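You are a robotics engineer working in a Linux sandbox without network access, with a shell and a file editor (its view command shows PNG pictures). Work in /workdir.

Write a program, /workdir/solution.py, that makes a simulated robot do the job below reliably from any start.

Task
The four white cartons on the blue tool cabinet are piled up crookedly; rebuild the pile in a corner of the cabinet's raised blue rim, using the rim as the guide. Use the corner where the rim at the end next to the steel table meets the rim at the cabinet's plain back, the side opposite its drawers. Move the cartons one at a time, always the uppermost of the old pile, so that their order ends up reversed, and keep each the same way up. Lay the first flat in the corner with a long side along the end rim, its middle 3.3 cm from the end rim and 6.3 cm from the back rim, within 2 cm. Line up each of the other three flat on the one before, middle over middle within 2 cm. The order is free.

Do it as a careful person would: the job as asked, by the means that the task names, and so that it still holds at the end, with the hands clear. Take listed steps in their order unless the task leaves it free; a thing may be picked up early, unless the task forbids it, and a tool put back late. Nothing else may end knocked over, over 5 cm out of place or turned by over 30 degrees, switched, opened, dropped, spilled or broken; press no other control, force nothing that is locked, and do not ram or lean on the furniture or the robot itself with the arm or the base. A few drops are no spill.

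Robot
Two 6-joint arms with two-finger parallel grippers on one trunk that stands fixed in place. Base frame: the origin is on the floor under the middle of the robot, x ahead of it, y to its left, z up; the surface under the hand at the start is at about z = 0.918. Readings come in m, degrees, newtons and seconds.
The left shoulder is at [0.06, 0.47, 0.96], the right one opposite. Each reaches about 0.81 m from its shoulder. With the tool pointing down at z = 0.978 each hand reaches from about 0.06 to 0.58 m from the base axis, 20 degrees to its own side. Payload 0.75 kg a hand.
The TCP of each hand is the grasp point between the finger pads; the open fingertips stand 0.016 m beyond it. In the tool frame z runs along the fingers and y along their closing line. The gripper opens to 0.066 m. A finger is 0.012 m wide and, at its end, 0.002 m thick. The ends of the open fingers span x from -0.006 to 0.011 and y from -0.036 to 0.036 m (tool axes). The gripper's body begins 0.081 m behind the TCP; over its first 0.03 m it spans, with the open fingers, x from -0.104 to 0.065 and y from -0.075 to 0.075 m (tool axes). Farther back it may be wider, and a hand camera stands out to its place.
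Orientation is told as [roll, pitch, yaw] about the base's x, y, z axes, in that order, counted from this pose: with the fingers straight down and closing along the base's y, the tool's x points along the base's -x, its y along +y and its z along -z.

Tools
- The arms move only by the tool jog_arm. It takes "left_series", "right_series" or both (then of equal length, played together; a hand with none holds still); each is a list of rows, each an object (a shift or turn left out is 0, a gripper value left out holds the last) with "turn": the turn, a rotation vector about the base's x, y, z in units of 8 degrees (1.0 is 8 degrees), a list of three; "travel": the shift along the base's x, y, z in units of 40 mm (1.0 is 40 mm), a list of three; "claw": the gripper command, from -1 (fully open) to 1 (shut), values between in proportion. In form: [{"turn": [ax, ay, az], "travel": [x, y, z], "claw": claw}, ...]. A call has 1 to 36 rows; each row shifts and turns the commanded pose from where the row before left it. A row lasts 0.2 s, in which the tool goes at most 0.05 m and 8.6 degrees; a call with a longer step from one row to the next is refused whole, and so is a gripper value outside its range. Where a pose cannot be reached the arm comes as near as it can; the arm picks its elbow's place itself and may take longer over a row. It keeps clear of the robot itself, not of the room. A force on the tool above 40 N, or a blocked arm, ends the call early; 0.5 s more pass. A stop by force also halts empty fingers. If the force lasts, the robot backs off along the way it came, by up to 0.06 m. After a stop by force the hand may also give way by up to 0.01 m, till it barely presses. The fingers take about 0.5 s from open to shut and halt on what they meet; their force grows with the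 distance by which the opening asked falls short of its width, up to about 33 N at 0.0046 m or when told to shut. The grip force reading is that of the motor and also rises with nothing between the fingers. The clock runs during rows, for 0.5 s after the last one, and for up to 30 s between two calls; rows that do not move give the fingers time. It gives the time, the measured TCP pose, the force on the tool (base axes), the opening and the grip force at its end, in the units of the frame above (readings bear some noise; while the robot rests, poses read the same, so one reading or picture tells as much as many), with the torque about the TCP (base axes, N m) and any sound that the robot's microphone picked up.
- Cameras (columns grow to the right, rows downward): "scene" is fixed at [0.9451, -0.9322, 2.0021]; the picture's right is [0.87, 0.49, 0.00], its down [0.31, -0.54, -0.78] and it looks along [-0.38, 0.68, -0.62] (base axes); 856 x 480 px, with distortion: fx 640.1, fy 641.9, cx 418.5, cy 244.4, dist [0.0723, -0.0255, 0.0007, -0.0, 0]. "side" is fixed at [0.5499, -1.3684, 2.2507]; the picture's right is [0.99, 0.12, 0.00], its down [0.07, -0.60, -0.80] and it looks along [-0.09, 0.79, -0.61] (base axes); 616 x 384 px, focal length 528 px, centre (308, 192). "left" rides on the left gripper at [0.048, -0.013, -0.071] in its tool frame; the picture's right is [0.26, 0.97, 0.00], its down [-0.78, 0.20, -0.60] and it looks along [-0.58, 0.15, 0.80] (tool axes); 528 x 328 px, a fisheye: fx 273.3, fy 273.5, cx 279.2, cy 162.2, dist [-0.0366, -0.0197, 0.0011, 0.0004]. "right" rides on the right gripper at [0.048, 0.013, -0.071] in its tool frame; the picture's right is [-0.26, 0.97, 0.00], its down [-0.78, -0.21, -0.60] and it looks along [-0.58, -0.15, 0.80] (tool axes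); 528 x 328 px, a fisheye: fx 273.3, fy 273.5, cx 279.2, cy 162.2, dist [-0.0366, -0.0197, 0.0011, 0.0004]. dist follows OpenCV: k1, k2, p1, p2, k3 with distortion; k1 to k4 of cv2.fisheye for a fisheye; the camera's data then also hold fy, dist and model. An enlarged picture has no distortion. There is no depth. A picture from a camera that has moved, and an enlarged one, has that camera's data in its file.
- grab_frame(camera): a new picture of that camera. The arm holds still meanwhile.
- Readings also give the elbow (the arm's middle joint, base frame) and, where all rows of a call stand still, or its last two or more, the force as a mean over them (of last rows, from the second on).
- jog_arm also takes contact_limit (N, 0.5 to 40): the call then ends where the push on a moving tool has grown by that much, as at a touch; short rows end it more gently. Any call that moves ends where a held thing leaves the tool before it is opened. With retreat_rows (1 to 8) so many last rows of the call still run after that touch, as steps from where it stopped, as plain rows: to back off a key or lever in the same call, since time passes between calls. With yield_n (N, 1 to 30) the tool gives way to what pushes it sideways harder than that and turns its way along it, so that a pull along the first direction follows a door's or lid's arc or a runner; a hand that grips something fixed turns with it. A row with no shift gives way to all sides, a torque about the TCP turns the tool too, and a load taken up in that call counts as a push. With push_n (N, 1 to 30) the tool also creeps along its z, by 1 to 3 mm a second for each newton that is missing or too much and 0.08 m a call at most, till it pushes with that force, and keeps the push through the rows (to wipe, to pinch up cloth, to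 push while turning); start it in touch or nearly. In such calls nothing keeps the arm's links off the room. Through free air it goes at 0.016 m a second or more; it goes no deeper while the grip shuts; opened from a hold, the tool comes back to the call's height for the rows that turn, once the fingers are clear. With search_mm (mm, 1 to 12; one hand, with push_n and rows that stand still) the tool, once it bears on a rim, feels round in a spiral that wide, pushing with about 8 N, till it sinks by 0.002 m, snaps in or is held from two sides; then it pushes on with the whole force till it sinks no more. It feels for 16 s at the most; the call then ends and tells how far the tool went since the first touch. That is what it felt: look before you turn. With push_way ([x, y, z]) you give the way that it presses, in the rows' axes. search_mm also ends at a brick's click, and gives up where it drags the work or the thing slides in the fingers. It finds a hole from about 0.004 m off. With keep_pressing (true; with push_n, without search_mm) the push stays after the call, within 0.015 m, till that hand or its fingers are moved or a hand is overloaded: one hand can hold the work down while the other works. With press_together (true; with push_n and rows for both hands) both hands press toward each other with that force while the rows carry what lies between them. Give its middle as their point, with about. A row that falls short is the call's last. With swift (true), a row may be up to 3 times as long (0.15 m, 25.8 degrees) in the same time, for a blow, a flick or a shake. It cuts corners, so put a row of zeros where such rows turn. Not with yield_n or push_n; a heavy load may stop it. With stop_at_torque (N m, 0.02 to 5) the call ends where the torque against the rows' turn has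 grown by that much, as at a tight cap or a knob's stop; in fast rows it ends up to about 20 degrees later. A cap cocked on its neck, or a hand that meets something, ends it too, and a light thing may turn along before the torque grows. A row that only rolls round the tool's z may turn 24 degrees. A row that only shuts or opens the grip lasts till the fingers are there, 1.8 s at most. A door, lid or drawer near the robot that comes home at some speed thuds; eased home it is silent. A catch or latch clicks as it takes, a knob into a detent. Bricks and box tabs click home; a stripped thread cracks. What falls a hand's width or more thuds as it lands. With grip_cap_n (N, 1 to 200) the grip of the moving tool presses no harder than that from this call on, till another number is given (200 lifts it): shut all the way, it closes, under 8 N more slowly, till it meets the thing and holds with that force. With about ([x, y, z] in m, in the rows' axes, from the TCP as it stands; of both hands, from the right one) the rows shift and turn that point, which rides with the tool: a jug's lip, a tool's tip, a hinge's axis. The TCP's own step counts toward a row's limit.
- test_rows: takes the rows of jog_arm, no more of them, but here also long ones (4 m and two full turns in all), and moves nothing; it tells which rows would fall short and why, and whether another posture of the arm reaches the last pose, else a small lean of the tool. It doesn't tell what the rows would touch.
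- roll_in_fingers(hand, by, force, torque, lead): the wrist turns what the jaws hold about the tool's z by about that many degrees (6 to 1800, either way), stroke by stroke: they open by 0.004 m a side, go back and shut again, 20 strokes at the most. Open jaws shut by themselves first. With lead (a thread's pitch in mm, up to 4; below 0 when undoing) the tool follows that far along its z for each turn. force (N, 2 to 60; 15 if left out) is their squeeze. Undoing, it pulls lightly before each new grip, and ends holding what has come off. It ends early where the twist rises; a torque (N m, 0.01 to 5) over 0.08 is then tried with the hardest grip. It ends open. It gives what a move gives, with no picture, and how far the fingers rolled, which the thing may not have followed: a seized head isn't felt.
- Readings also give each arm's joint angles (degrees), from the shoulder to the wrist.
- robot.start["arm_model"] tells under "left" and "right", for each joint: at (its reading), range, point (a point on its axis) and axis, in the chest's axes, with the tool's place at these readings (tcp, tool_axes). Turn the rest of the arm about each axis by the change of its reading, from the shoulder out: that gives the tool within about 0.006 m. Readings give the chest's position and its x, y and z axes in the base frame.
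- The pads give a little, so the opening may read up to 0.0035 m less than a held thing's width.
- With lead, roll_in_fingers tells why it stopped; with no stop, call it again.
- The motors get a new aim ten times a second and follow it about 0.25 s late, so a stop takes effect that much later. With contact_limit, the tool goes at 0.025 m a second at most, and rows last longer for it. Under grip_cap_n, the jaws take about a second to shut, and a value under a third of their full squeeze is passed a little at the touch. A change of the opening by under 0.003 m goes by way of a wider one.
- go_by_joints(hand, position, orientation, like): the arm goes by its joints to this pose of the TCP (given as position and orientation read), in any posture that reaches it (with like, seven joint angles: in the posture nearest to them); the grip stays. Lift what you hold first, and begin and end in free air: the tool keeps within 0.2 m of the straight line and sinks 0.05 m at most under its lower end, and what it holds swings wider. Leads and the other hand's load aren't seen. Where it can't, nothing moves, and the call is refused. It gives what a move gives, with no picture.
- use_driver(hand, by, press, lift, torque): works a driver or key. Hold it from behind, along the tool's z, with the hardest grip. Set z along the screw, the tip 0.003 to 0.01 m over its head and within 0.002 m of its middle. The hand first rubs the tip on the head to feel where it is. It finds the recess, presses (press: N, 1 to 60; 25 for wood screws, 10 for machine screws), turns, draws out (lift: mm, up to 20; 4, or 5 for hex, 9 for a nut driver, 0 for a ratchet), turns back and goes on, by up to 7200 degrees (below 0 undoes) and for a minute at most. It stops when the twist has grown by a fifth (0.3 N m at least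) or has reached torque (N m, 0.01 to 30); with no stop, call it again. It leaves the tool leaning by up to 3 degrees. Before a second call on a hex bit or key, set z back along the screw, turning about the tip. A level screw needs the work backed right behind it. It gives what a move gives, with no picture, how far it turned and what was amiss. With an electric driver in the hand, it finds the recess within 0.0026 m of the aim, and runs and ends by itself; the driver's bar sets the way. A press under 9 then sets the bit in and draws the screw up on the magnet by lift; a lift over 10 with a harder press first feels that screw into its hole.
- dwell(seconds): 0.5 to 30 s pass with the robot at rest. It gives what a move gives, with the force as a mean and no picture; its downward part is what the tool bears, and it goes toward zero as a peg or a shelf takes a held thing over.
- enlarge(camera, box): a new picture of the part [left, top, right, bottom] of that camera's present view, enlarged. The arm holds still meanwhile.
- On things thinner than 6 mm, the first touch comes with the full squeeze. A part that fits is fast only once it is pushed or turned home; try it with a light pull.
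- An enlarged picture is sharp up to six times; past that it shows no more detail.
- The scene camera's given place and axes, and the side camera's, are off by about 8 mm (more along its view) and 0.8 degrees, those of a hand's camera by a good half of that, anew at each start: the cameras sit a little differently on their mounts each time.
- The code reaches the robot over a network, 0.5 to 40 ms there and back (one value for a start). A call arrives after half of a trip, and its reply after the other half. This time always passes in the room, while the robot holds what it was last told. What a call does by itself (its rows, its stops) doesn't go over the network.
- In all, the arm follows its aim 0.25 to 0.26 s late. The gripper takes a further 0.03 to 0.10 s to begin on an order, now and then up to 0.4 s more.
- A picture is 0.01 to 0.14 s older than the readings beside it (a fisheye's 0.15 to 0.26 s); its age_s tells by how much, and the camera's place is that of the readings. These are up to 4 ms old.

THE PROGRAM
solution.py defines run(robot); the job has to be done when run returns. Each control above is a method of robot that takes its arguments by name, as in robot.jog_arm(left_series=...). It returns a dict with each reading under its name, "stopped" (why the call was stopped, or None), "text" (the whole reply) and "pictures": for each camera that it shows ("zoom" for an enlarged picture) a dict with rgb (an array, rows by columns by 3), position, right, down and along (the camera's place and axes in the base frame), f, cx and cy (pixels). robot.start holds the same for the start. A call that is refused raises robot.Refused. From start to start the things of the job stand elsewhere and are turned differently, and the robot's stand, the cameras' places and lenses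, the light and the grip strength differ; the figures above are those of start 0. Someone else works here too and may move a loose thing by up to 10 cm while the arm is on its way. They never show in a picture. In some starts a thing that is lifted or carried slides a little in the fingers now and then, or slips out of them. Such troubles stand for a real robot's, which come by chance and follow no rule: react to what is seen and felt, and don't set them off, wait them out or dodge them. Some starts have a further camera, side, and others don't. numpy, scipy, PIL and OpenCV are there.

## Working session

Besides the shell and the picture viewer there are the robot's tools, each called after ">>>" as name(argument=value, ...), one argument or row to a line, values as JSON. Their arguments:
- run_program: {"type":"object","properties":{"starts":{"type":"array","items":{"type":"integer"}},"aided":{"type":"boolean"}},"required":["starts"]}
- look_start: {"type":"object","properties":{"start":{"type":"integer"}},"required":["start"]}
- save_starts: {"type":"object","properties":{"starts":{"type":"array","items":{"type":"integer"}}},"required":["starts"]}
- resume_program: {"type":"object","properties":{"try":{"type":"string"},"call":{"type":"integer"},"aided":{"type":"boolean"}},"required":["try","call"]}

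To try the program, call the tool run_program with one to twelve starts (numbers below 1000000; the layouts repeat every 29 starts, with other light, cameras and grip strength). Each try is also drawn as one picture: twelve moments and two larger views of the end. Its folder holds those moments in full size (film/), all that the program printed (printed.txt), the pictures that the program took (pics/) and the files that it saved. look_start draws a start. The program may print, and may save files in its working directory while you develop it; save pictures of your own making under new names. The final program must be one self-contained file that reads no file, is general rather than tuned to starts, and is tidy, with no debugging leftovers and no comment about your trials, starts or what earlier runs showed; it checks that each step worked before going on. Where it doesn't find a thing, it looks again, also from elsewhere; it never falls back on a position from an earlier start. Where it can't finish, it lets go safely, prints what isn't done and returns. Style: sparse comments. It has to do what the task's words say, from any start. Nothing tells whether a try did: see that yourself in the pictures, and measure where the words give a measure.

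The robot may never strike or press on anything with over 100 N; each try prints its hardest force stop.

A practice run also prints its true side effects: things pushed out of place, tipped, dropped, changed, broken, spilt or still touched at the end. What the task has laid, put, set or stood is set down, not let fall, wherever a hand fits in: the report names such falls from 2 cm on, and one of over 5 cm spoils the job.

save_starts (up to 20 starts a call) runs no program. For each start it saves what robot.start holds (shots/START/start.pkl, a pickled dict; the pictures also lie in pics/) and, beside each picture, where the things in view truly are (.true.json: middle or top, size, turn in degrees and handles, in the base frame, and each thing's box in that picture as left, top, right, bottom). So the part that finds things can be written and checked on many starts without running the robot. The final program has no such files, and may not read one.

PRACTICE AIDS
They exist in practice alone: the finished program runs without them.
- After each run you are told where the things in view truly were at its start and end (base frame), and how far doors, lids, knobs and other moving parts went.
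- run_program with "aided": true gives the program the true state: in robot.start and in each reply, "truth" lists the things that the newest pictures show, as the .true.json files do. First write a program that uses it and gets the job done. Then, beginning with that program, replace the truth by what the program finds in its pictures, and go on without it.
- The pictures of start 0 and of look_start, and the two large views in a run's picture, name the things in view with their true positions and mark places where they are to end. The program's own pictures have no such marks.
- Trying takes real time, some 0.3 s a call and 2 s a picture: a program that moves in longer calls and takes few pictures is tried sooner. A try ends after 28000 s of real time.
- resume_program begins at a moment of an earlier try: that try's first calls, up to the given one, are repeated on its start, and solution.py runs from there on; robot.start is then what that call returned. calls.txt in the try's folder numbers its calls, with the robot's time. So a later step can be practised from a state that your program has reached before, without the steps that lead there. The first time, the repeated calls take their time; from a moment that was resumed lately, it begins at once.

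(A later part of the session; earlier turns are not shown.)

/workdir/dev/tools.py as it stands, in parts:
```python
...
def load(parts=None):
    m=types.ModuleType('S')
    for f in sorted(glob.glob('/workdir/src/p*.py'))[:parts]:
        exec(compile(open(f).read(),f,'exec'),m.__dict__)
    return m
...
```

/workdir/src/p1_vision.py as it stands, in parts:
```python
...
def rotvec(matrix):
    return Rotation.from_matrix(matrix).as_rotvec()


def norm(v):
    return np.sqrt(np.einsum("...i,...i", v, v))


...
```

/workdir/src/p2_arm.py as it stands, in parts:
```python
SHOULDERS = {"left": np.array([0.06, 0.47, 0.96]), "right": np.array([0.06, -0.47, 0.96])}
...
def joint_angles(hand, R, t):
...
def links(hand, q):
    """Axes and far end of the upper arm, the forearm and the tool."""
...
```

```bash
cd /workdir && cat > dev/t_sag2.py <<'E'
from dev.tools import *
S=load()
np.set_printoptions(precision=1,suppress=True,linewidth=200)
def w(hand,R,t): return t-0.2*R[:,2]-S.SHOULDERS[hand]
for f in sorted(glob.glob('runs/01[0-9]_*/rec.pkl')):
    d=pickle.load(open(f,'rb'))
    for hand,q0,q,qt,R,t,by,miss,load_,name in d['mov']:
        if np.degrees(min(q[2],qt[2]))<31:
            Rr,tr=S.links(hand,q)[2]; Rt,tt=S.links(hand,qt)[2]
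            print(f[5:17],name,'bend',np.degrees([q[2],qt[2]]),'dist aim/read/target',np.array([S.norm(w(hand,R,t)),S.norm(w(hand,Rr,tr)),S.norm(w(hand,Rt,tt))])*1000,'sag',(t-tr)*1000,np.degrees(S.rotvec(R@Rr.T)),'miss',miss*1000)
E
./py dev/t_sag2.py
```

```text
010_start1/r travel bend [29.8 31.4] dist aim/read/target [589.1 585.5 583.3] sag [ 1.   0.2 16.3] [-1.4 -0.5  0.5] miss [ 0.8 -2.2  3.6]
010_start1/r place bend [23.5 23.5] dist aim/read/target [596.4 593.2 593.2] sag [ 1.3  0.2 19.5] [-1.6 -0.6  0.2] miss [-0.3  0.  -3.5]
010_start1/r place bend [26.9 28.2] dist aim/read/target [591.3 589.3 587.6] sag [ 1.8  2.7 22.9] [-1.7 -0.6  0.3] miss [-0.6 -2.5 -3.4]
010_start1/r settle bend [28.2 28.2] dist aim/read/target [589.7 587.7 587.6] sag [ 0.9  2.3 24.9] [-2.  -0.7  0.2] miss [ 0.9  0.4 -2. ]
010_start1/r place bend [24.6 26.3] dist aim/read/target [594. 592. 590.] sag [ 0.1  3.2 17.8] [-1.5 -0.1  0.4] miss [ 1.  -1.9 -2.3]
010_start26/ travel bend [28.8 26.3] dist aim/read/target [592.2 586.9 590. ] sag [-0.6 -4.2 11. ] [-1.  -0.9  0.8] miss [  1.4  -0.  -10.3]
010_start26/ pick bend [30.6 30. ] dist aim/read/target [590.3 584.5 585.2] sag [ 1.3 -1.4 17.3] [-0.9 -1.   0.6] miss [-1.8 -2.7 -6.6]
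010_start26/ settle bend [29.8 30. ] dist aim/read/target [591.1 585.6 585.2] sag [ 1.8  0.  21.1] [-1.3 -1.2  0.7] miss [-0.5 -1.5 -3.8]
010_start26/ centre_on bend [30.3 29.8] dist aim/read/target [591.2 584.8 585.5] sag [ 1.2  0.2 22.7] [-1.3 -1.2  1. ] miss [ 0.8 -0.1 -1.3]
010_start26/ pick bend [30.2 30.2] dist aim/read/target [590.9 585.  585. ] sag [ 2.1 -1.6 12.3] [-0.7 -0.8  1. ] miss [-0.9  1.8 10.4]
010_start26/ pick bend [29.1 29.6] dist aim/read/target [591.4 586.5 585.8] sag [ 2.  -1.1  8.8] [-0.6 -0.6  1.2] miss [ 0.2 -0.5  3.5]
010_start26/ pick bend [29.6 28.9] dist aim/read/target [591.5 585.8 586.7] sag [ 0.9 -2.3 13.2] [-0.8 -0.8  1.1] miss [ 1.   1.2 -4.4]
010_start26/ pick bend [27.5 26.3] dist aim/read/target [595.5 588.6 590. ] sag [ 0.3 -2.2 25.9] [-1.4 -1.5  0.7] miss [  0.3  -1.2 -14.7]
010_start8/r travel bend [28.1 26.3] dist aim/read/target [588.5 587.8 590. ] sag [-0.3 -2.7 16.2] [2.1 0.  0.1] miss [  0.3   1.8 -17. ]
010_start8/r pick bend [25.5 25.1] dist aim/read/target [591.3 591.  591.4] sag [ 0.7 -5.3 21. ] [ 2.1 -0.1 -0.1] miss [-0.9  2.4 -5.5]
010_start8/r settle bend [23.8 25.1] dist aim/read/target [592.  592.9 591.4] sag [ 1.4 -5.9 16.2] [ 2.  -0.1 -0.3] miss [-0.7  0.6  4.8]
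010_start8/r pick bend [27.3 26.4] dist aim/read/target [588.4 588.8 589.8] sag [ 1.5 -5.1 17.5] [ 1.9 -0.2 -0.1] miss [-0.1 -0.8 -1.1]
010_start8/r pick bend [29.7 29.6] dist aim/read/target [585.1 585.7 585.8] sag [ 0.3 -4.8 20.3] [ 2.3 -0.4 -0.2] miss [ 1.2 -0.3 -2.8]
010_start8/r pick bend [24.5 26.3] dist aim/read/target [591.3 592.1 590. ] sag [ 1.4 -4.  13.6] [ 1.6 -0.3  0. ] miss [ 0.1 -0.1  7.9]
010_start8/r travel bend [24.8 26.3] dist aim/read/target [590.1 591.8 590. ] sag [-0.4 -2.9 18.6] [ 2.3 -0.2  0.2] miss [ 0.4  3.  -9.8]
010_start8/r pick bend [25.3 24.4] dist aim/read/target [590.2 591.2 592.2] sag [ 1.4 -2.7 19.8] [ 2.3 -0.2  0. ] miss [-1.9 -0.2 -1.4]
010_start8/r centre_on bend [24.4 24.3] dist aim/read/target [591.5 592.3 592.4] sag [ 1.8 -2.4 16.6] [ 2.1 -0.2 -0.1] miss [-0.4 -0.2  3.4]
010_start8/r pick bend [25.5 26.2] dist aim/read/target [589.1 590.9 590.1] sag [ 0.1 -2.6 14.4] [ 1.8 -0.1 -0. ] miss [1.6 0.1 2.3]
010_start8/r pick bend [29.1 28.7] dist aim/read/target [584.9 586.5 587. ] sag [ 1.2 -2.6 18.5] [ 2.  -0.3 -0. ] miss [-1.   0.1 -4.1]
010_start8/r pick bend [31.2 30.4] dist aim/read/target [582.9 583.6 584.8] sag [ 1.7 -1.8 21.4] [ 2.3 -0.4 -0.1] miss [-0.5 -0.8 -2.9]
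010_start8/r pick bend [26.  26.3] dist aim/read/target [590.1 590.4 590. ] sag [ 1.3 -2.1 23.8] [ 2.4 -0.3  0.3] miss [ 0.1  0.3 -3. ]
010_start9/r travel bend [28.4 30.7] dist aim/read/target [591.4 587.4 584.2] sag [ 0.8 -2.1  9.1] [-1.1 -0.2  0.5] miss [ 1.3 -1.1 10.3]
010_start9/r place bend [29.9 31.4] dist aim/read/target [587.7 585.4 583.3] sag [-0.1 -0.6  8.7] [-1.3 -0.   0.4] miss [ 1.5 -0.2 -0.1]
011_start2/r place bend [28.8 30. ] dist aim/read/target [591.7 586.9 585.2] sag [ 1.3 -1.3 16.8] [-1.3 -0.3  0.4] miss [ 1.4 -2.2 -7.2]
011_start2/r travel bend [42.7 26.4] dist aim/read/target [564.3 564.3 589.9] sag [0. 0. 0.] [0. 0. 0.] miss [ 42.5  36.  -10.8]
011_start2/r withdraw bend [30.9 31.4] dist aim/read/target [583.3 584.  583.3] sag [ -0.3  -1.3 -10.5] [0.7 0.5 0.2] miss [ 0.3  1.3 10.4]
011_start21/ place bend [29.2 29.9] dist aim/read/target [590.1 586.3 585.3] sag [ 1.2  0.1 13. ] [-1.2 -0.1  0.2] miss [ 1.2 -0.5  2.1]
011_start21/ withdraw bend [24.6 26.1] dist aim/read/target [595.  592.  590.2] sag [ 1.2  2.6 12.2] [-1.1 -0.2  0.6] miss [ 0.  -2.5  0.6]
011_start21/ withdraw bend [22.9 26.2] dist aim/read/target [596.2 593.8 590.2] sag [0.9 1.9 7.2] [-0.8  0.1  0.5] miss [ 0.2 -1.6  6.2]
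011_start24/ travel bend [32.2 30.9] dist aim/read/target [582.4 582.1 584. ] sag [ 1.7  0.9 14.1] [-1.8  0.1  0.3] miss [-0.9  0.8 -8.1]
011_start24/ travel bend [24.2 26.3] dist aim/read/target [592.1 592.5 590. ] sag [ 1.7  2.1 12.6] [-1.8  0.2  0.1] miss [ 0.4 -3.9 -8.1]
011_start24/ place bend [26.7 28. ] dist aim/read/target [588.8 589.6 587.9] sag [0.5 0.7 1.9] [-0.8  0.4  0. ] miss [ 0.7 -0.2  6.1]
011_start26/ travel bend [30.6 26.4] dist aim/read/target [590.2 584.5 589.9] sag [ 0.6  1.1 13.6] [ 1.2 -0.9 -0.9] miss [  2.2  -3.  -10.4]
011_start26/ settle bend [18.7 21.5] dist aim/read/target [600.7 597.8 595.3] sag [-0.  -1.1  6.7] [ 1.  -0.5 -1.3] miss [0.7 2.5 6.8]
011_start26/ settle bend [22.7 21.5] dist aim/read/target [598.2 594.  595.3] sag [-0.  -1.2 16.3] [ 1.4 -0.9 -1.1] miss [-0.1 -0.1 -9.7]
011_start26/ settle bend [20.7 21.5] dist aim/read/target [599.7 596.  595.3] sag [ 0.4 -1.2 17.2] [ 1.5 -1.3 -1. ] miss [-0.4  0.1 -0.9]
011_start26/ shift bend [21.8 21.1] dist aim/read/target [599.4 595.  595.7] sag [ 1.  -1.  18.6] [ 1.6 -1.3 -0.9] miss [-0.7 -0.3 -1.7]
011_start26/ shift bend [22.1 21.8] dist aim/read/target [599.1 594.7 594.9] sag [ 0.9 -1.1 17.3] [ 1.4 -1.1 -1.1] miss [0.2 0.1 1.3]
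011_start26/ shift bend [23. 22.] dist aim/read/target [599.  593.8 594.8] sag [ 1.3 -0.9 16.2] [ 1.1 -0.7 -1.1] miss [-0.4 -0.3  1. ]
011_start26/ pick bend [24.2 26.4] dist aim/read/target [596.  592.4 589.9] sag [ 0.1 -3.  21.2] [ 1.6 -1.3 -1. ] miss [ 1.4  2.2 -4.9]
011_start26/ pick bend [29.6 29.7] dist aim/read/target [590.8 585.7 585.7] sag [ 2.3  1.7 14.4] [ 0.6 -1.4 -1. ] miss [-0.6  1.6 -2. ]
011_start26/ travel bend [26.1 29.4] dist aim/read/target [580.8 590.3 586. ] sag [-4.4 -4.7 10.9] [ 1.5 -1.8  1. ] miss [ -0.    2.4 -18.6]
011_start26/ settle bend [31.4 30.7] dist aim/read/target [574.7 583.2 584.2] sag [-4.6 -4.6 13.5] [ 1.5 -1.8  0.8] miss [ 0.2 -0.2 -2.8]
011_start26/ pick bend [27.1 26.3] dist aim/read/target [596.2 589.  590. ] sag [ 0.5 -6.9 17.2] [-0.6 -1.1  0.6] miss [-0.4  0.3 -5. ]
011_start26/ pick bend [26.8 28.4] dist aim/read/target [585.8 589.4 587.4] sag [-2.6 -4.  20.1] [ 1.  -1.1 -0.3] miss [ 0.5  1.7 -6.5]
011_start5/r travel bend [29.1 29.9] dist aim/read/target [590.3 586.4 585.4] sag [ 2.7  0.1 13.1] [ 1.2 -0.6 -0.6] miss [-0.3  2.3 -7. ]
011_start5/r travel bend [27.1 26.3] dist aim/read/target [591.8 589.  590. ] sag [ 0.9  2.1 14.6] [ 1.1 -1.1 -0.6] miss [-0.2 -1.5 -8.6]
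011_start5/r settle bend [30.6 29.3] dist aim/read/target [588.4 584.5 586.2] sag [ 0.8  3.  17.9] [ 1.2 -1.  -0.5] miss [ 0.1 -1.1 -3.6]
011_start5/r centre_on bend [30.8 30.7] dist aim/read/target [588.4 584.1 584.3] sag [ 1.8  2.3 18.4] [ 1.1 -1.  -0.5] miss [-0.6  0.5  0. ]
011_start5/r pick bend [27.9 28.5] dist aim/read/target [591.9 588.  587.2] sag [ 2.2  1.3 10.5] [ 0.4 -0.7 -0.8] miss [0.5 1.5 4.1]
011_start6/r place bend [28.7 29.8] dist aim/read/target [591.2 587.  585.5] sag [ 1.8 -2.3 13.2] [-1.2 -0.1  0.4] miss [ 0.6 -0.7 -1.4]
011_start6/r place bend [30.8 32.5] dist aim/read/target [587.9 584.1 581.7] sag [ 1.5 -0.2  9.1] [-0.6 -0.   0.4] miss [ 1.6 -1.1  1.6]
011_start6/r pick bend [30.9 31.7] dist aim/read/target [585.1 584.  582.9] sag [ 1.7  1.2 23.5] [ 2.2 -0.4  0.2] miss [ 0.2  2.  -6.5]
011_start6/r withdraw bend [29.  30.6] dist aim/read/target [584.5 586.5 584.5] sag [ 0.7 -5.4  8. ] [ 0.8 -0.5 -0.1] miss [-0.7  5.4 -8.1]
011_start7/r withdraw bend [25.5 26.3] dist aim/read/target [592.6 590.9 590. ] sag [ 0.9  3.6 10.9] [-1.4  0.   0.2] miss [ 0.4 -1.7 -1.2]
012_start30/ place bend [26.3 27.7] dist aim/read/target [592.7 590.1 588.2] sag [ 2.   1.3 11.9] [-1.2 -0.2  0.6] miss [ 1.5 -1.7 -1.1]
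012_start30/ travel bend [23.9 26.4] dist aim/read/target [591.1 592.8 589.9] sag [-2.8  4.2 15.4] [-1.3 -0.8  0.2] miss [ 1.9 -4.  -1.5]
012_start30/ settle bend [30.4 30.6] dist aim/read/target [582.2 584.7 584.5] sag [-2.1  6.1 18.6] [-1.4 -0.9  0.2] miss [-0.6 -1.9 -3.3]
012_start30/ place bend [24.8 26.4] dist aim/read/target [589.4 591.8 589.9] sag [-2.6  6.2 15.3] [-1.5 -0.6  0.2] miss [ 0.7 -1.5 -0.7]
012_start30/ withdraw bend [25.  26.4] dist aim/read/target [589.3 591.6 589.9] sag [-2.8  8.1 12.3] [-1.1 -0.5  0.6] miss [ 0.3 -1.9  3.4]
012_start31/ withdraw bend [29.5 31.8] dist aim/read/target [582.7 586.  582.7] sag [-0.7  2.1 -4. ] [ 0.3  0.  -0.2] miss [ 0.6 -2.1  4. ]
012_start31/ travel bend [47.5 26.5] dist aim/read/target [554.7 554.7 589.8] sag [ 0. -0.  0.] [-0.  0. -0.] miss [24.  41.2 12.8]
012_start31/ withdraw bend [28.8 29.9] dist aim/read/target [579.6 586.8 585.4] sag [-0.9  0.7  8.5] [-1.7 -2.4 -0.7] miss [ 0.8 -0.9  0.1]
012_start31/ travel bend [22.8 26.5] dist aim/read/target [592.  593.9 589.8] sag [  1.7   2.3 -17.1] [0.8 1.6 0.6] miss [ 0.5 -2.5 13.4]
012_start31/ settle bend [27.2 25. ] dist aim/read/target [590.3 589.  591.5] sag [ 1.9  1.8 -6.6] [0.  1.2 1.1] miss [ -0.1   0.4 -10.3]
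012_start31/ settle bend [24.1 25. ] dist aim/read/target [592.9 592.6 591.5] sag [  1.5   1.2 -13. ] [0.5 1.3 0.8] miss [0.3 0.6 6.3]
012_start31/ settle bend [25.3 25. ] dist aim/read/target [591.9 591.2 591.5] sag [  1.5   1.2 -13.4] [0.8 1.3 0.8] miss [-0.  -0.   0.4]
012_start31/ shift bend [30.  29.9] dist aim/read/target [586.3 585.2 585.3] sag [  1.4   2.2 -18. ] [1.1 2.  1. ] miss [ 0.1 -1.   4.5]
012_start31/ shift bend [30.8 30.9] dist aim/read/target [585.2 584.2 584.1] sag [  1.3   2.  -21.8] [1.  2.3 1.3] miss [0.1 0.2 3.8]
012_start31/ place bend [26.1 26.5] dist aim/read/target [588.9 590.2 589.8] sag [  1.2   1.7 -12.8] [0.6 1.3 0.5] miss [ 0.2  0.4 -9.6]
012_start31/ travel bend [23.5 26.5] dist aim/read/target [592.2 593.2 589.7] sag [ 0.2  2.8 -7. ] [0.1 1.1 0.8] miss [ 3.6 -4.2 -5.2]
012_start31/ settle bend [23.4 22.9] dist aim/read/target [593.  593.3 593.9] sag [ 0.4  2.7 -7.5] [-0.   1.2  1.1] miss [-0.1  0.2  0.2]
012_start31/ shift bend [29.  28.7] dist aim/read/target [586.8 586.6 587. ] sag [  1.4   2.5 -12.4] [0.7 1.5 0.9] miss [-0.9  0.2  4.6]
012_start31/ shift bend [29.8 30. ] dist aim/read/target [585.5 585.5 585.3] sag [  1.    2.4 -15.1] [0.7 2.  0.9] miss [0.4 0.1 2.7]
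012_start31/ place bend [25.7 26.5] dist aim/read/target [587.9 590.7 589.7] sag [ 0.5  4.5 -7.7] [0.1 1.3 0.7] miss [ 0.8 -1.8 -7.7]
012_start31/ withdraw bend [24.8 26.5] dist aim/read/target [587.  591.7 589.7] sag [ 0.2  7.8 -4.4] [-0.4  1.1  1. ] miss [ 0.3 -3.  -2.2]
012_start34/ travel bend [31.7 29.6] dist aim/read/target [584.9 582.8 585.8] sag [1.1 1.2 5.5] [ 0.4 -0.3  0. ] miss [-0.5 -0.5 -7.2]
012_start34/ travel bend [31.8 29.4] dist aim/read/target [584.3 582.7 586. ] sag [ 1.2  1.1 -6.7] [-0.4  0.5 -0.4] miss [  0.7   0.8 -14.1]
012_start34/ travel bend [27.5 26.9] dist aim/read/target [590.4 588.5 589.3] sag [ 2.5  2.  -8.6] [-1.1 -0.2  0.4] miss [-1.2 -1.  -2.4]
012_start34/ travel bend [23.  55.7] dist aim/read/target [593.8 593.8 535.7] sag [-0.  0. -0.] [-0.  0.  0.] miss [152.2  37.8 -46.6]
012_start34/ withdraw bend [23.2 26.3] dist aim/read/target [590.  593.6 590. ] sag [  0.1  -1.1 -10.9] [-0.6  0.5 -0. ] miss [-0.   1.2 10.9]
012_start34/ travel bend [27.4 26.3] dist aim/read/target [592.  588.7 590. ] sag [ 3.6  2.  -9.1] [-0.6  0.4 -0.2] miss [ -2.1  -2.  -15.6]
012_start34/ pick bend [30.5 30.1] dist aim/read/target [589.7 584.6 585.1] sag [ 5.1  2.  -7.7] [-0.7  0.4 -0.4] miss [-0.5  1.  -1.2]
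012_start38/ withdraw bend [25.7 26.7] dist aim/read/target [589.6 590.7 589.6] sag [-1.7  0.9  3.3] [-0.5 -0.1 -0.1] miss [ 1.7 -0.9 -3.3]
012_start38/ withdraw bend [30.3 32.1] dist aim/read/target [582.2 584.9 582.2] sag [-1.3  2.5 -3.5] [0.2 0.2 0.2] miss [ 1.3 -2.5  3.5]
012_start38/ withdraw bend [31.1 30.7] dist aim/read/target [584.3 583.7 584.3] sag [-1.3  1.5  9.9] [-0.8 -0.4  0.2] miss [  1.3  -1.5 -10. ]
012_start38/ place bend [30. 30.] dist aim/read/target [586.7 585.2 585.2] sag [-2.3  0.2 12.7] [-1.1  0.   0.1] miss [ 0.5 -1.7 -5.5]
012_start38/ place bend [29.4 31.2] dist aim/read/target [585.4 586.1 583.6] sag [-1.8  2.7  7.8] [-0.6 -0.1  0.2] miss [ 0.7 -1.5  4.8]
012_start38/ withdraw bend [24.1 26.2] dist aim/read/target [590.1 592.6 590.1] sag [-0.1  0.4 -9.7] [ 1.   0.6 -0.2] miss [ 0.1 -0.4  9.7]
012_start38/ travel bend [25.4 28.4] dist aim/read/target [592.5 591.1 587.4] sag [ 2.9  1.  -6.7] [ 1.1 -0.8  1.4] miss [ 0.8 -3.7  4.9]
012_start38/ settle bend [26.6 26.1] dist aim/read/target [591.6 589.6 590.2] sag [ 2.  -0.1 -4. ] [ 0.8 -0.8  1. ] miss [ 0.7  1.1 -2.8]
012_start38/ shift bend [29.8 30.1] dist aim/read/target [587.6 585.5 585.1] sag [ 1.4  0.4 -6. ] [ 1.3 -0.3  0.8] miss [ 0.6 -0.5  1.8]
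012_start38/ shift bend [30.8 30.7] dist aim/read/target [586.3 584.1 584.2] sag [ 1.4  0.5 -9.3] [1.3 0.2 1. ] miss [-0.1 -0.2  3.3]
012_start38/ place bend [25.  26.2] dist aim/read/target [591.3 591.6 590.1] sag [ 1.6  2.6 -3.9] [ 0.8 -0.4  1. ] miss [ 0.3 -2.4 -4.8]
012_start38/ withdraw bend [23.1 26.2] dist aim/read/target [589.5 593.6 590.1] sag [ 1.3  4.7 -6.9] [ 0.7 -0.6  1.2] miss [ 0.2 -1.9  3. ]
012_start40/ travel bend [ 3.1 27.9] dist aim/read/target [589.6 605.7 588. ] sag [ 2.1 -1.2 -3.9] [-2.2 -4.6 -0.3] miss [-0.3 -0.2 -8. ]
012_start40/ settle bend [ 0.  31.5] dist aim/read/target [570.9 605.9 583.2] sag [ 14.8  -8.7 -23. ] [-7.6 -9.8 -2.2] miss [-12.5   7.5  18.5]
012_start40/ settle bend [ 3.3 31.5] dist aim/read/target [576.9 605.6 583.2] sag [ 27.6 -17.  -25.9] [ -9.9 -10.7  -2.5] miss [-14.7   9.5   5. ]
012_start40/ settle bend [ 3.3 31.5] dist aim/read/target [582.6 605.6 583.2] sag [ 32.9 -21.5 -26.8] [-10.2 -10.5  -2.5] miss [-16.1  11.2  10.4]
012_start40/ settle bend [ 0.  31.7] dist aim/read/target [584.6 605.9 582.9] sag [ 34.9 -24.  -16.5] [-11.5 -11.2  -2.5] miss [-17.   12.4   2.4]
012_start40/ settle bend [ 2.6 31.7] dist aim/read/target [588.  605.7 582.9] sag [ 41.3 -30.4 -18.3] [-12.4 -12.1  -2.8] miss [-22.   17.    8.3]
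012_start40/ settle bend [ 2.7 31.7] dist aim/read/target [588.5 605.7 582.9] sag [ 43.6 -33.5  -4.1] [-14.1 -13.7  -2.7] miss [-24.5  19.4  -5.4]
012_start40/ settle bend [ 1.7 31.4] dist aim/read/target [592.4 605.8 583.4] sag [ 47.8 -39.   -4.8] [-14.6 -14.3  -3.2] miss [-27.9  23.6   1.9]
012_start40/ settle bend [ 6.2 31.4] dist aim/read/target [592.4 605.  583.4] sag [ 52.8 -44.8   1.5] [-16.4 -16.1  -3.4] miss [-33.4  28.9  -4.8]
012_start40/ settle bend [ 0.  31.4] dist aim/read/target [593.3 605.9 583.4] sag [ 61.5 -53.8   1.7] [-19.2 -18.7  -4.1] miss [-42.5  37.4  -2.7]
012_start40/ withdraw bend [ 2.1 26.3] dist aim/read/target [601.2 605.8 590. ] sag [ 8.5 -4.9 48.2] [-7.3 -7.1 -1.7] miss [ 10.3 -11.4 -48.2]
012_start40/ travel bend [ 5.9 94.6] dist aim/read/target [605.1 605.1 411. ] sag [ 0.  0. -0.] [-0. -0. -0.] miss [ 304.  -273.7 -202. ]
012_start40/ withdraw bend [25.4 26.3] dist aim/read/target [590.  591.1 590. ] sag [-1.3  0.6  1.9] [-0.2 -0.2  0.2] miss [ 1.3 -0.6 -2. ]
012_start40/ withdraw bend [25.2 26.3] dist aim/read/target [587.7 591.3 590. ] sag [ 1.5  4.1 -5.5] [-0.7  1.3  0.9] miss [ 0.8 -3.9 -8.3]
012_start42/ place bend [27.1 27.4] dist aim/read/target [592.8 589.  588.7] sag [ 2.4 -1.  15. ] [-1.5 -0.2  0.4] miss [-0.1 -1.  -9.8]
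012_start42/ travel bend [55.  30.5] dist aim/read/target [537.4 537.4 584.5] sag [-0.  0.  0.] [ 0. -0. -0.] miss [62.6 64.9  5.1]
012_start42/ travel bend [31.1 29.2] dist aim/read/target [584.2 583.8 586.3] sag [ 2.5  0.4 13.6] [ 1.9 -0.2  0.1] miss [-3.3 -1.8 -8.3]
012_start42/ settle bend [31.3 30.5] dist aim/read/target [584.7 583.5 584.5] sag [ 3.2  0.9 17.4] [ 1.9 -0.3  0.1] miss [-0.7 -0.5 -3.8]
012_start42/ pick bend [28.6 29.7] dist aim/read/target [587.9 587.1 585.6] sag [ 3.7  0.3 24.3] [ 2.6 -0.8  0. ] miss [ 0.1  0.7 -6.1]
012_start42/ travel bend [23.4 26.4] dist aim/read/target [594.2 593.3 589.9] sag [-1.2  1.5 -3. ] [-0.1  0.1  1.5] miss [ 3.5 -4.6 -1.5]
012_start42/ settle bend [16. 16.] dist aim/read/target [600.8 600.  600. ] sag [-0.4  1.1 -6.7] [0.2 0.3 1.4] miss [-0.8  0.5  3.7]
012_start42/ shift bend [23.2 23.4] dist aim/read/target [594.1 593.5 593.3] sag [-0.1  1.7 -4.3] [0.  0.3 1.3] miss [-0.2 -0.5 -3. ]
012_start42/ shift bend [24.7 24.5] dist aim/read/target [592.7 591.9 592.1] sag [-0.4  1.6 -6.9] [-0.1  1.   1.4] miss [0.3 0.1 2.5]
012_start42/ place bend [25.2 26.4] dist aim/read/target [589.5 591.4 589.8] sag [-1.6  5.2  0.5] [-0.6  0.5  1.3] miss [ 1.5 -3.3 -8.3]
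012_start42/ withdraw bend [24.8 26.4] dist aim/read/target [588.3 591.7 589.8] sag [-1.9  6.2 -3.9] [-0.2  0.6  1.5] miss [ 0.5 -1.2  4.2]
012_start45/ withdraw bend [30.8 31.6] dist aim/read/target [582.9 584.1 582.9] sag [ 0.1  0.5 -0.5] [-0.   0.1 -0.2] miss [-0.1 -0.5  0.5]
012_start45/ pick bend [28.5 28.8] dist aim/read/target [592.4 587.3 586.9] sag [ 2.4  1.6 15. ] [ 0.8 -1.1 -0.6] miss [ 0.4  0.2 -2.3]
012_start45/ travel bend [51.  26.4] dist aim/read/target [546.8 546.8 589.9] sag [0. 0. 0.] [0. 0. 0.] miss [154.8 121.8 -20.7]
012_start45/ travel bend [24.4 28.1] dist aim/read/target [592.2 592.2 587.7] sag [  3.3  -2.  -14.9] [ 0.9  1.3 -0.3] miss [ 0.1 -4.   5.7]
012_start45/ settle bend [26.6 25.6] dist aim/read/target [590.9 589.6 590.8] sag [ 3.3 -2.6 -8.8] [ 0.3  0.9 -0.3] miss [ 0.1  0.7 -6.9]
012_start45/ settle bend [25.2 25.6] dist aim/read/target [592.  591.3 590.8] sag [  3.1  -2.1 -11.3] [ 0.4  1.3 -0.2] miss [ 0.2 -0.5  2.5]
012_start45/ shift bend [26.9 30.7] dist aim/read/target [589.3 589.3 584.3] sag [-0.  0. -0.] [0. 0. 0.] miss [-0.4 -0.4 12.1]
012_start45/ travel bend [29.1 80.1] dist aim/read/target [586.4 586.4 464. ] sag [0. 0. 0.] [0. 0. 0.] miss [ -58.2 -125.4   95.1]
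012_start49/ travel bend [29.3 26.7] dist aim/read/target [586.7 586.2 589.5] sag [-2.5  2.  14.3] [ 1.5 -1.  -0. ] miss [ -1.1  -2.  -17.4]
012_start49/ travel bend [26.5 26.3] dist aim/read/target [590.  589.7 590. ] sag [ 0.4  0.1 17.8] [ 1.  -1.1  0.2] miss [ 0.   0.3 -1.7]
012_start49/ settle bend [24.7 24.9] dist aim/read/target [591.5 591.9 591.6] sag [-0.4 -0.2 18.4] [ 0.8 -1.2 -0. ] miss [ 0.9  0.1 -1.4]
012_start49/ shift bend [27.7 27.4] dist aim/read/target [587.7 588.3 588.6] sag [-1.4  0.  12.5] [ 0.4 -0.7 -0.1] miss [ 0.8 -0.3  5.5]
012_start49/ shift bend [28.4 28.4] dist aim/read/target [586.8 587.4 587.4] sag [-1.   0.2 12.1] [ 0.8 -0.6 -0.3] miss [-0.4 -0.1  0.3]
012_start49/ shift bend [29.4 29. ] dist aim/read/target [585.9 586.  586.6] sag [-1.5  0.2  8.2] [ 0.5 -0.2 -0.4] miss [ 0.6 -0.1  4. ]
012_start49/ place bend [29.1 28.9] dist aim/read/target [587.2 586.5 586.7] sag [-2.2  0.1 19.2] [ 0.9 -0.9 -0.1] miss [  0.8   0.1 -11. ]
012_start49/ place bend [31.  31.6] dist aim/read/target [583.9 583.9 583. ] sag [ 1.2  2.5 14. ] [-1.7 -0.  -0.1] miss [ 1.6 -0.1 -2. ]
012_start50/ withdraw bend [25.4 27.1] dist aim/read/target [589.1 591.1 589.1] sag [-2.6  3.1  7.2] [-0.6 -0.6  0. ] miss [ 2.6 -3.1 -7.2]
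012_start50/ travel bend [30.3 33. ] dist aim/read/target [576.6 584.8 580.9] sag [-2.2  3.4 11.3] [-2.4 -1.7 -0.4] miss [ 2.  -3.5  1.5]
012_start50/ place bend [25.9 26.5] dist aim/read/target [582.5 590.5 589.8] sag [-2.7  3.6 10.6] [-2.3 -1.7 -0.4] miss [ 1.6 -1.1 -4.3]
012_start50/ settle bend [17.1 17.9] dist aim/read/target [599.6 599.2 598.5] sag [ 0.9  0.4 14. ] [-0.7 -0.9 -0. ] miss [ 0.2 -1.4 -4.9]
012_start50/ settle bend [18.4 17.9] dist aim/read/target [599.  598.1 598.5] sag [ 0.6 -0.1 13.3] [-0.7 -0.7 -0.3] miss [0.3 0.5 0.7]
012_start50/ settle bend [14.8  0.1] dist aim/read/target [602.1 600.9 605.9] sag [  0.5   8.2 -15.3] [ 2.4  1.9 -0.3] miss [-24.   16.  -47.8]
012_start50/ settle bend [12.5  0.1] dist aim/read/target [602.3 602.3 605.9] sag [-0. -0.  0.] [ 0.  0. -0.] miss [-23.6  15.6 -47.8]
012_start50/ withdraw bend [24.9 26.5] dist aim/read/target [589.8 591.6 589.8] sag [-0.3  0.8  4.1] [-0.5 -0.5 -0.1] miss [ 0.3 -0.8 -4.1]
012_start50/ travel bend [30.7 34.6] dist aim/read/target [579.3 584.3 578.5] sag [-2.2  4.7  1.9] [-0.8  0.3 -0. ] miss [ 2.4 -4.6  5.6]
012_start50/ withdraw bend [24.4 26.4] dist aim/read/target [585.9 592.2 589.8] sag [-2.   4.4 -5.5] [-0.5  0.7  0.2] miss [ 0.4 -1.   4. ]
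012_start53/ withdraw bend [24.7 26.3] dist aim/read/target [590.  591.9 590. ] sag [ 0.3  3.2 10.7] [-1.2 -0.2 -0.1] miss [ -0.3  -3.2 -10.6]
012_start53/ withdraw bend [24.9 26.5] dist aim/read/target [591.2 591.7 589.8] sag [ 2.4  1.7 -1.9] [ 0.4 -0.1 -0.3] miss [-0.4  0.2 12.8]
012_start53/ travel bend [24.  26.3] dist aim/read/target [589.4 592.6 590. ] sag [-0.1 -0.1 13.5] [ 1.4 -2.  -0.1] miss [ -0.5  -0.9 -15.7]
012_start53/ settle bend [24.8 23.8] dist aim/read/target [589.1 591.7 592.9] sag [ 2.1 -0.1 17.1] [ 1.7 -2.2 -0. ] miss [-2.2  0.1 -3.8]
012_start53/ shift bend [28.3 27.9] dist aim/read/target [584.9 587.5 588.1] sag [ 2.2  1.3 20.5] [ 2.1 -2.5 -0.3] miss [-0.2 -1.3 -4. ]
012_start53/ centre_on bend [29.3 28.4] dist aim/read/target [584.9 586.1 587.4] sag [-0.   3.3 21.4] [ 2.1 -2.1 -0.1] miss [ 2.2 -1.9 -0.8]
012_start53/ shift bend [29.6 30.1] dist aim/read/target [583.7 585.9 585.2] sag [ 0.   2.1 18. ] [ 1.9 -2.  -0.3] miss [-0.1  1.1  3.5]
012_start53/ shift bend [30.5 30.1] dist aim/read/target [582.8 584.6 585.1] sag [-0.1  2.3 15.2] [ 1.6 -1.7 -0.4] miss [ 0.1 -0.2  2.8]
012_start53/ pick bend [25.9 26.3] dist aim/read/target [589.  590.4 590. ] sag [ 1.7  0.6 21. ] [ 1.8 -2.4 -0.1] miss [-1.5  1.6 -6.2]
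012_start53/ travel bend [25.7 28.1] dist aim/read/target [589.3 590.8 587.8] sag [-1.1  4.6 14.4] [-1.5 -0.7  0.4] miss [ 1.4 -4.6 -5. ]
012_start53/ place bend [25.1 26.5] dist aim/read/target [588.1 591.4 589.8] sag [-2.1  5.8  6.6] [-0.7 -0.2  0.3] miss [ 0.9 -0.5  5.9]
012_start53/ withdraw bend [26.6 26.5] dist aim/read/target [587.4 589.6 589.8] sag [-1.2  7.3 10.2] [-1.  -0.4  0.4] miss [-0.7 -1.4 -3.7]
```

```bash
cd /workdir && cat > /tmp/a.py <<'E'
from dev.tools import *
S=load()
np.set_printoptions(precision=1,suppress=True,linewidth=200)
d=pickle.load(open(glob.glob('runs/012_start40/rec.pkl')[0],'rb'))
for i in (165,172,175,176,190,191,192):
    n,k,r=d['log'][i]; print(i,n,r['left_joint angles'],r['left_position'],r['left_orientation'],r['left_contact_force'],r['left_elbow']); 
print(d['log'][172][2]['text'][-700:])
for hand,q0,q,qt,R,t,by,miss,load_,name in d['mov']:
    if np.degrees(q[2])<4: print(np.degrees(q0),np.degrees(q),np.degrees(qt),np.degrees(S.joint_angles(hand,R,t))); break
print(d['log'][0][2]['arm_model']['left'])
E
cp /tmp/a.py dev/_a.py; ./py dev/_a.py | cut -c1-1200
```

```text
165 jog_arm [26.7, 25.3, 0.0, 74.6, 11.0, 51.5, -21.4] [0.5595, 0.1857, 0.9817] [-0.3, -30.3, -43.3] [-3.5, 1.9, -2.8] [0.2238, 0.3886, 1.204]
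172 jog_arm [45.2, 56.2, 0.0, 15.3, -6.7, 100.5, -134.0] [0.495, 0.0648, 0.9757] [1.3, 10.1, -177.3] [6.2, -7.9, 0.5] [0.2606, 0.2709, 1.0759]
175 jog_arm [45.2, 57.2, 0.0, 13.6, -6.6, 104.5, -134.0] [0.4875, 0.0717, 0.9735] [-0.9, 7.8, -177.2] [-5.1, 5.5, 0.6] [0.2628, 0.2689, 1.0764]
176 jog_arm [45.1, 57.6, 0.0, 15.3, -6.6, 104.5, -134.0] [0.4852, 0.0739, 0.9601] [-2.5, 6.4, -177.5] [-5.1, 3.8, -2.7] [0.2631, 0.2704, 1.0692]
190 jog_arm [45.2, 59.9, 0.0, 13.2, -7.2, 122.9, -133.5] [0.4421, 0.1153, 0.955] [-16.3, -5.8, -174.8] [-3.7, 3.7, 9.1] [0.2629, 0.2664, 1.0588]
191 jog_arm [45.3, 58.1, 0.0, 17.3, -7.4, 124.5, -133.2] [0.4325, 0.1239, 0.9575] [-19.5, -7.9, -173.9] [5.9, -7.4, 7.1] [0.2602, 0.27, 1.0681]
192 jog_arm [45.3, 43.0, 0.0, 36.8, -7.3, 120.3, -132.8] [0.4093, 0.1481, 1.0056] [-19.7, -8.1, -174.1] [3.3, -3.7, -0.1] [0.2362, 0.2931, 1.1388]
.1, -177.3]
left_contact_force: [6.2, -7.9, 0.5]
left_ft_torque: [0.27, 0.17, 0.09]
left_finger_gap: 0.0657
left_grip_force: 0.0
left_joint angles: [45.2, 56.2, 0.0, 15.3, -6.7, 100.5, -134.0]
left_elbow: [0.2606, 0.2709, 1.0759]
right_position: [0.1291, -0.3692, 1.1608]
right_orientation: [-0.3, -0.3, 0.2]
right_contact_force: [0.4, 0.1, 0.1]
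right_ft_torque: [-0.02, -0.02, -0.02]
right_finger_gap: 0.066
right_grip_force: 0.1
right_joint angles: [56.2, -39.9, 0.0, 103.8, -0.4, 116.2, 55.8]
right_elbow: [-0.0219, -0.5934, 1.2281]
left joints allow a turn about the tool's z of: [0.0, 0.0]
chest position: [-0.0001, 0.0001, 0.9601]
chest axes: [[1.0, 0.0, 0.0], [0.0, 1.0, 0.0], [0.0, 0.0, 1.0]]
[-26.7  36.5  63.4 -11.   51.5  21.4] [-45.2  67.9   3.1   6.7 101.1 134. ] [-45.3  54.6  27.9   7.1  83.7 132.5] [-45.7  56.5  26.6   8.4  84.3 132. ]
{'at': [49.35, 6.38, 0.0, 58.34, -0.05, 115.91, 49.27], 'range': [[-175.0, 175.0], [-104.0, 70.0], [0.0, 0.0], [2.0, 178.0], [-175.0, 175.0], [-105.0, 126.0], [-175.0, 175.0]], 'point': [[0.06, 0.47, -0.048], [0.06, 0.47, 0.0], [0.06, 0.47, 0.0], [0.1203, 0.3998, 0.2915], [0.2381, 0.2626, 0.3769], [0.297, 0.194, 0.4196], [0.2963, 0.1949, 0.3149]], 'axis': [[0.0, 0.0, -1.0], [0.7587, 0.6515, 0.0], [0.0, 0.0, 0.0], [0.7587, 0.6515, 0.0], [-0.5891, 0.6861, -0.4269], [0.7585, 0.6517, 0.0007], [0.0067, -0.0089, 0.9999]], 'slides': [False, False, False, False, False, False, False], 'tcp': [0.2958, 0.1957, 0.2199], 'tool_axes': [[-1.0, 0.0002, 0.0059], [0.0003, 1.0, 0.0089], [-0.0059, 0.0089, -0.9999]]}
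```

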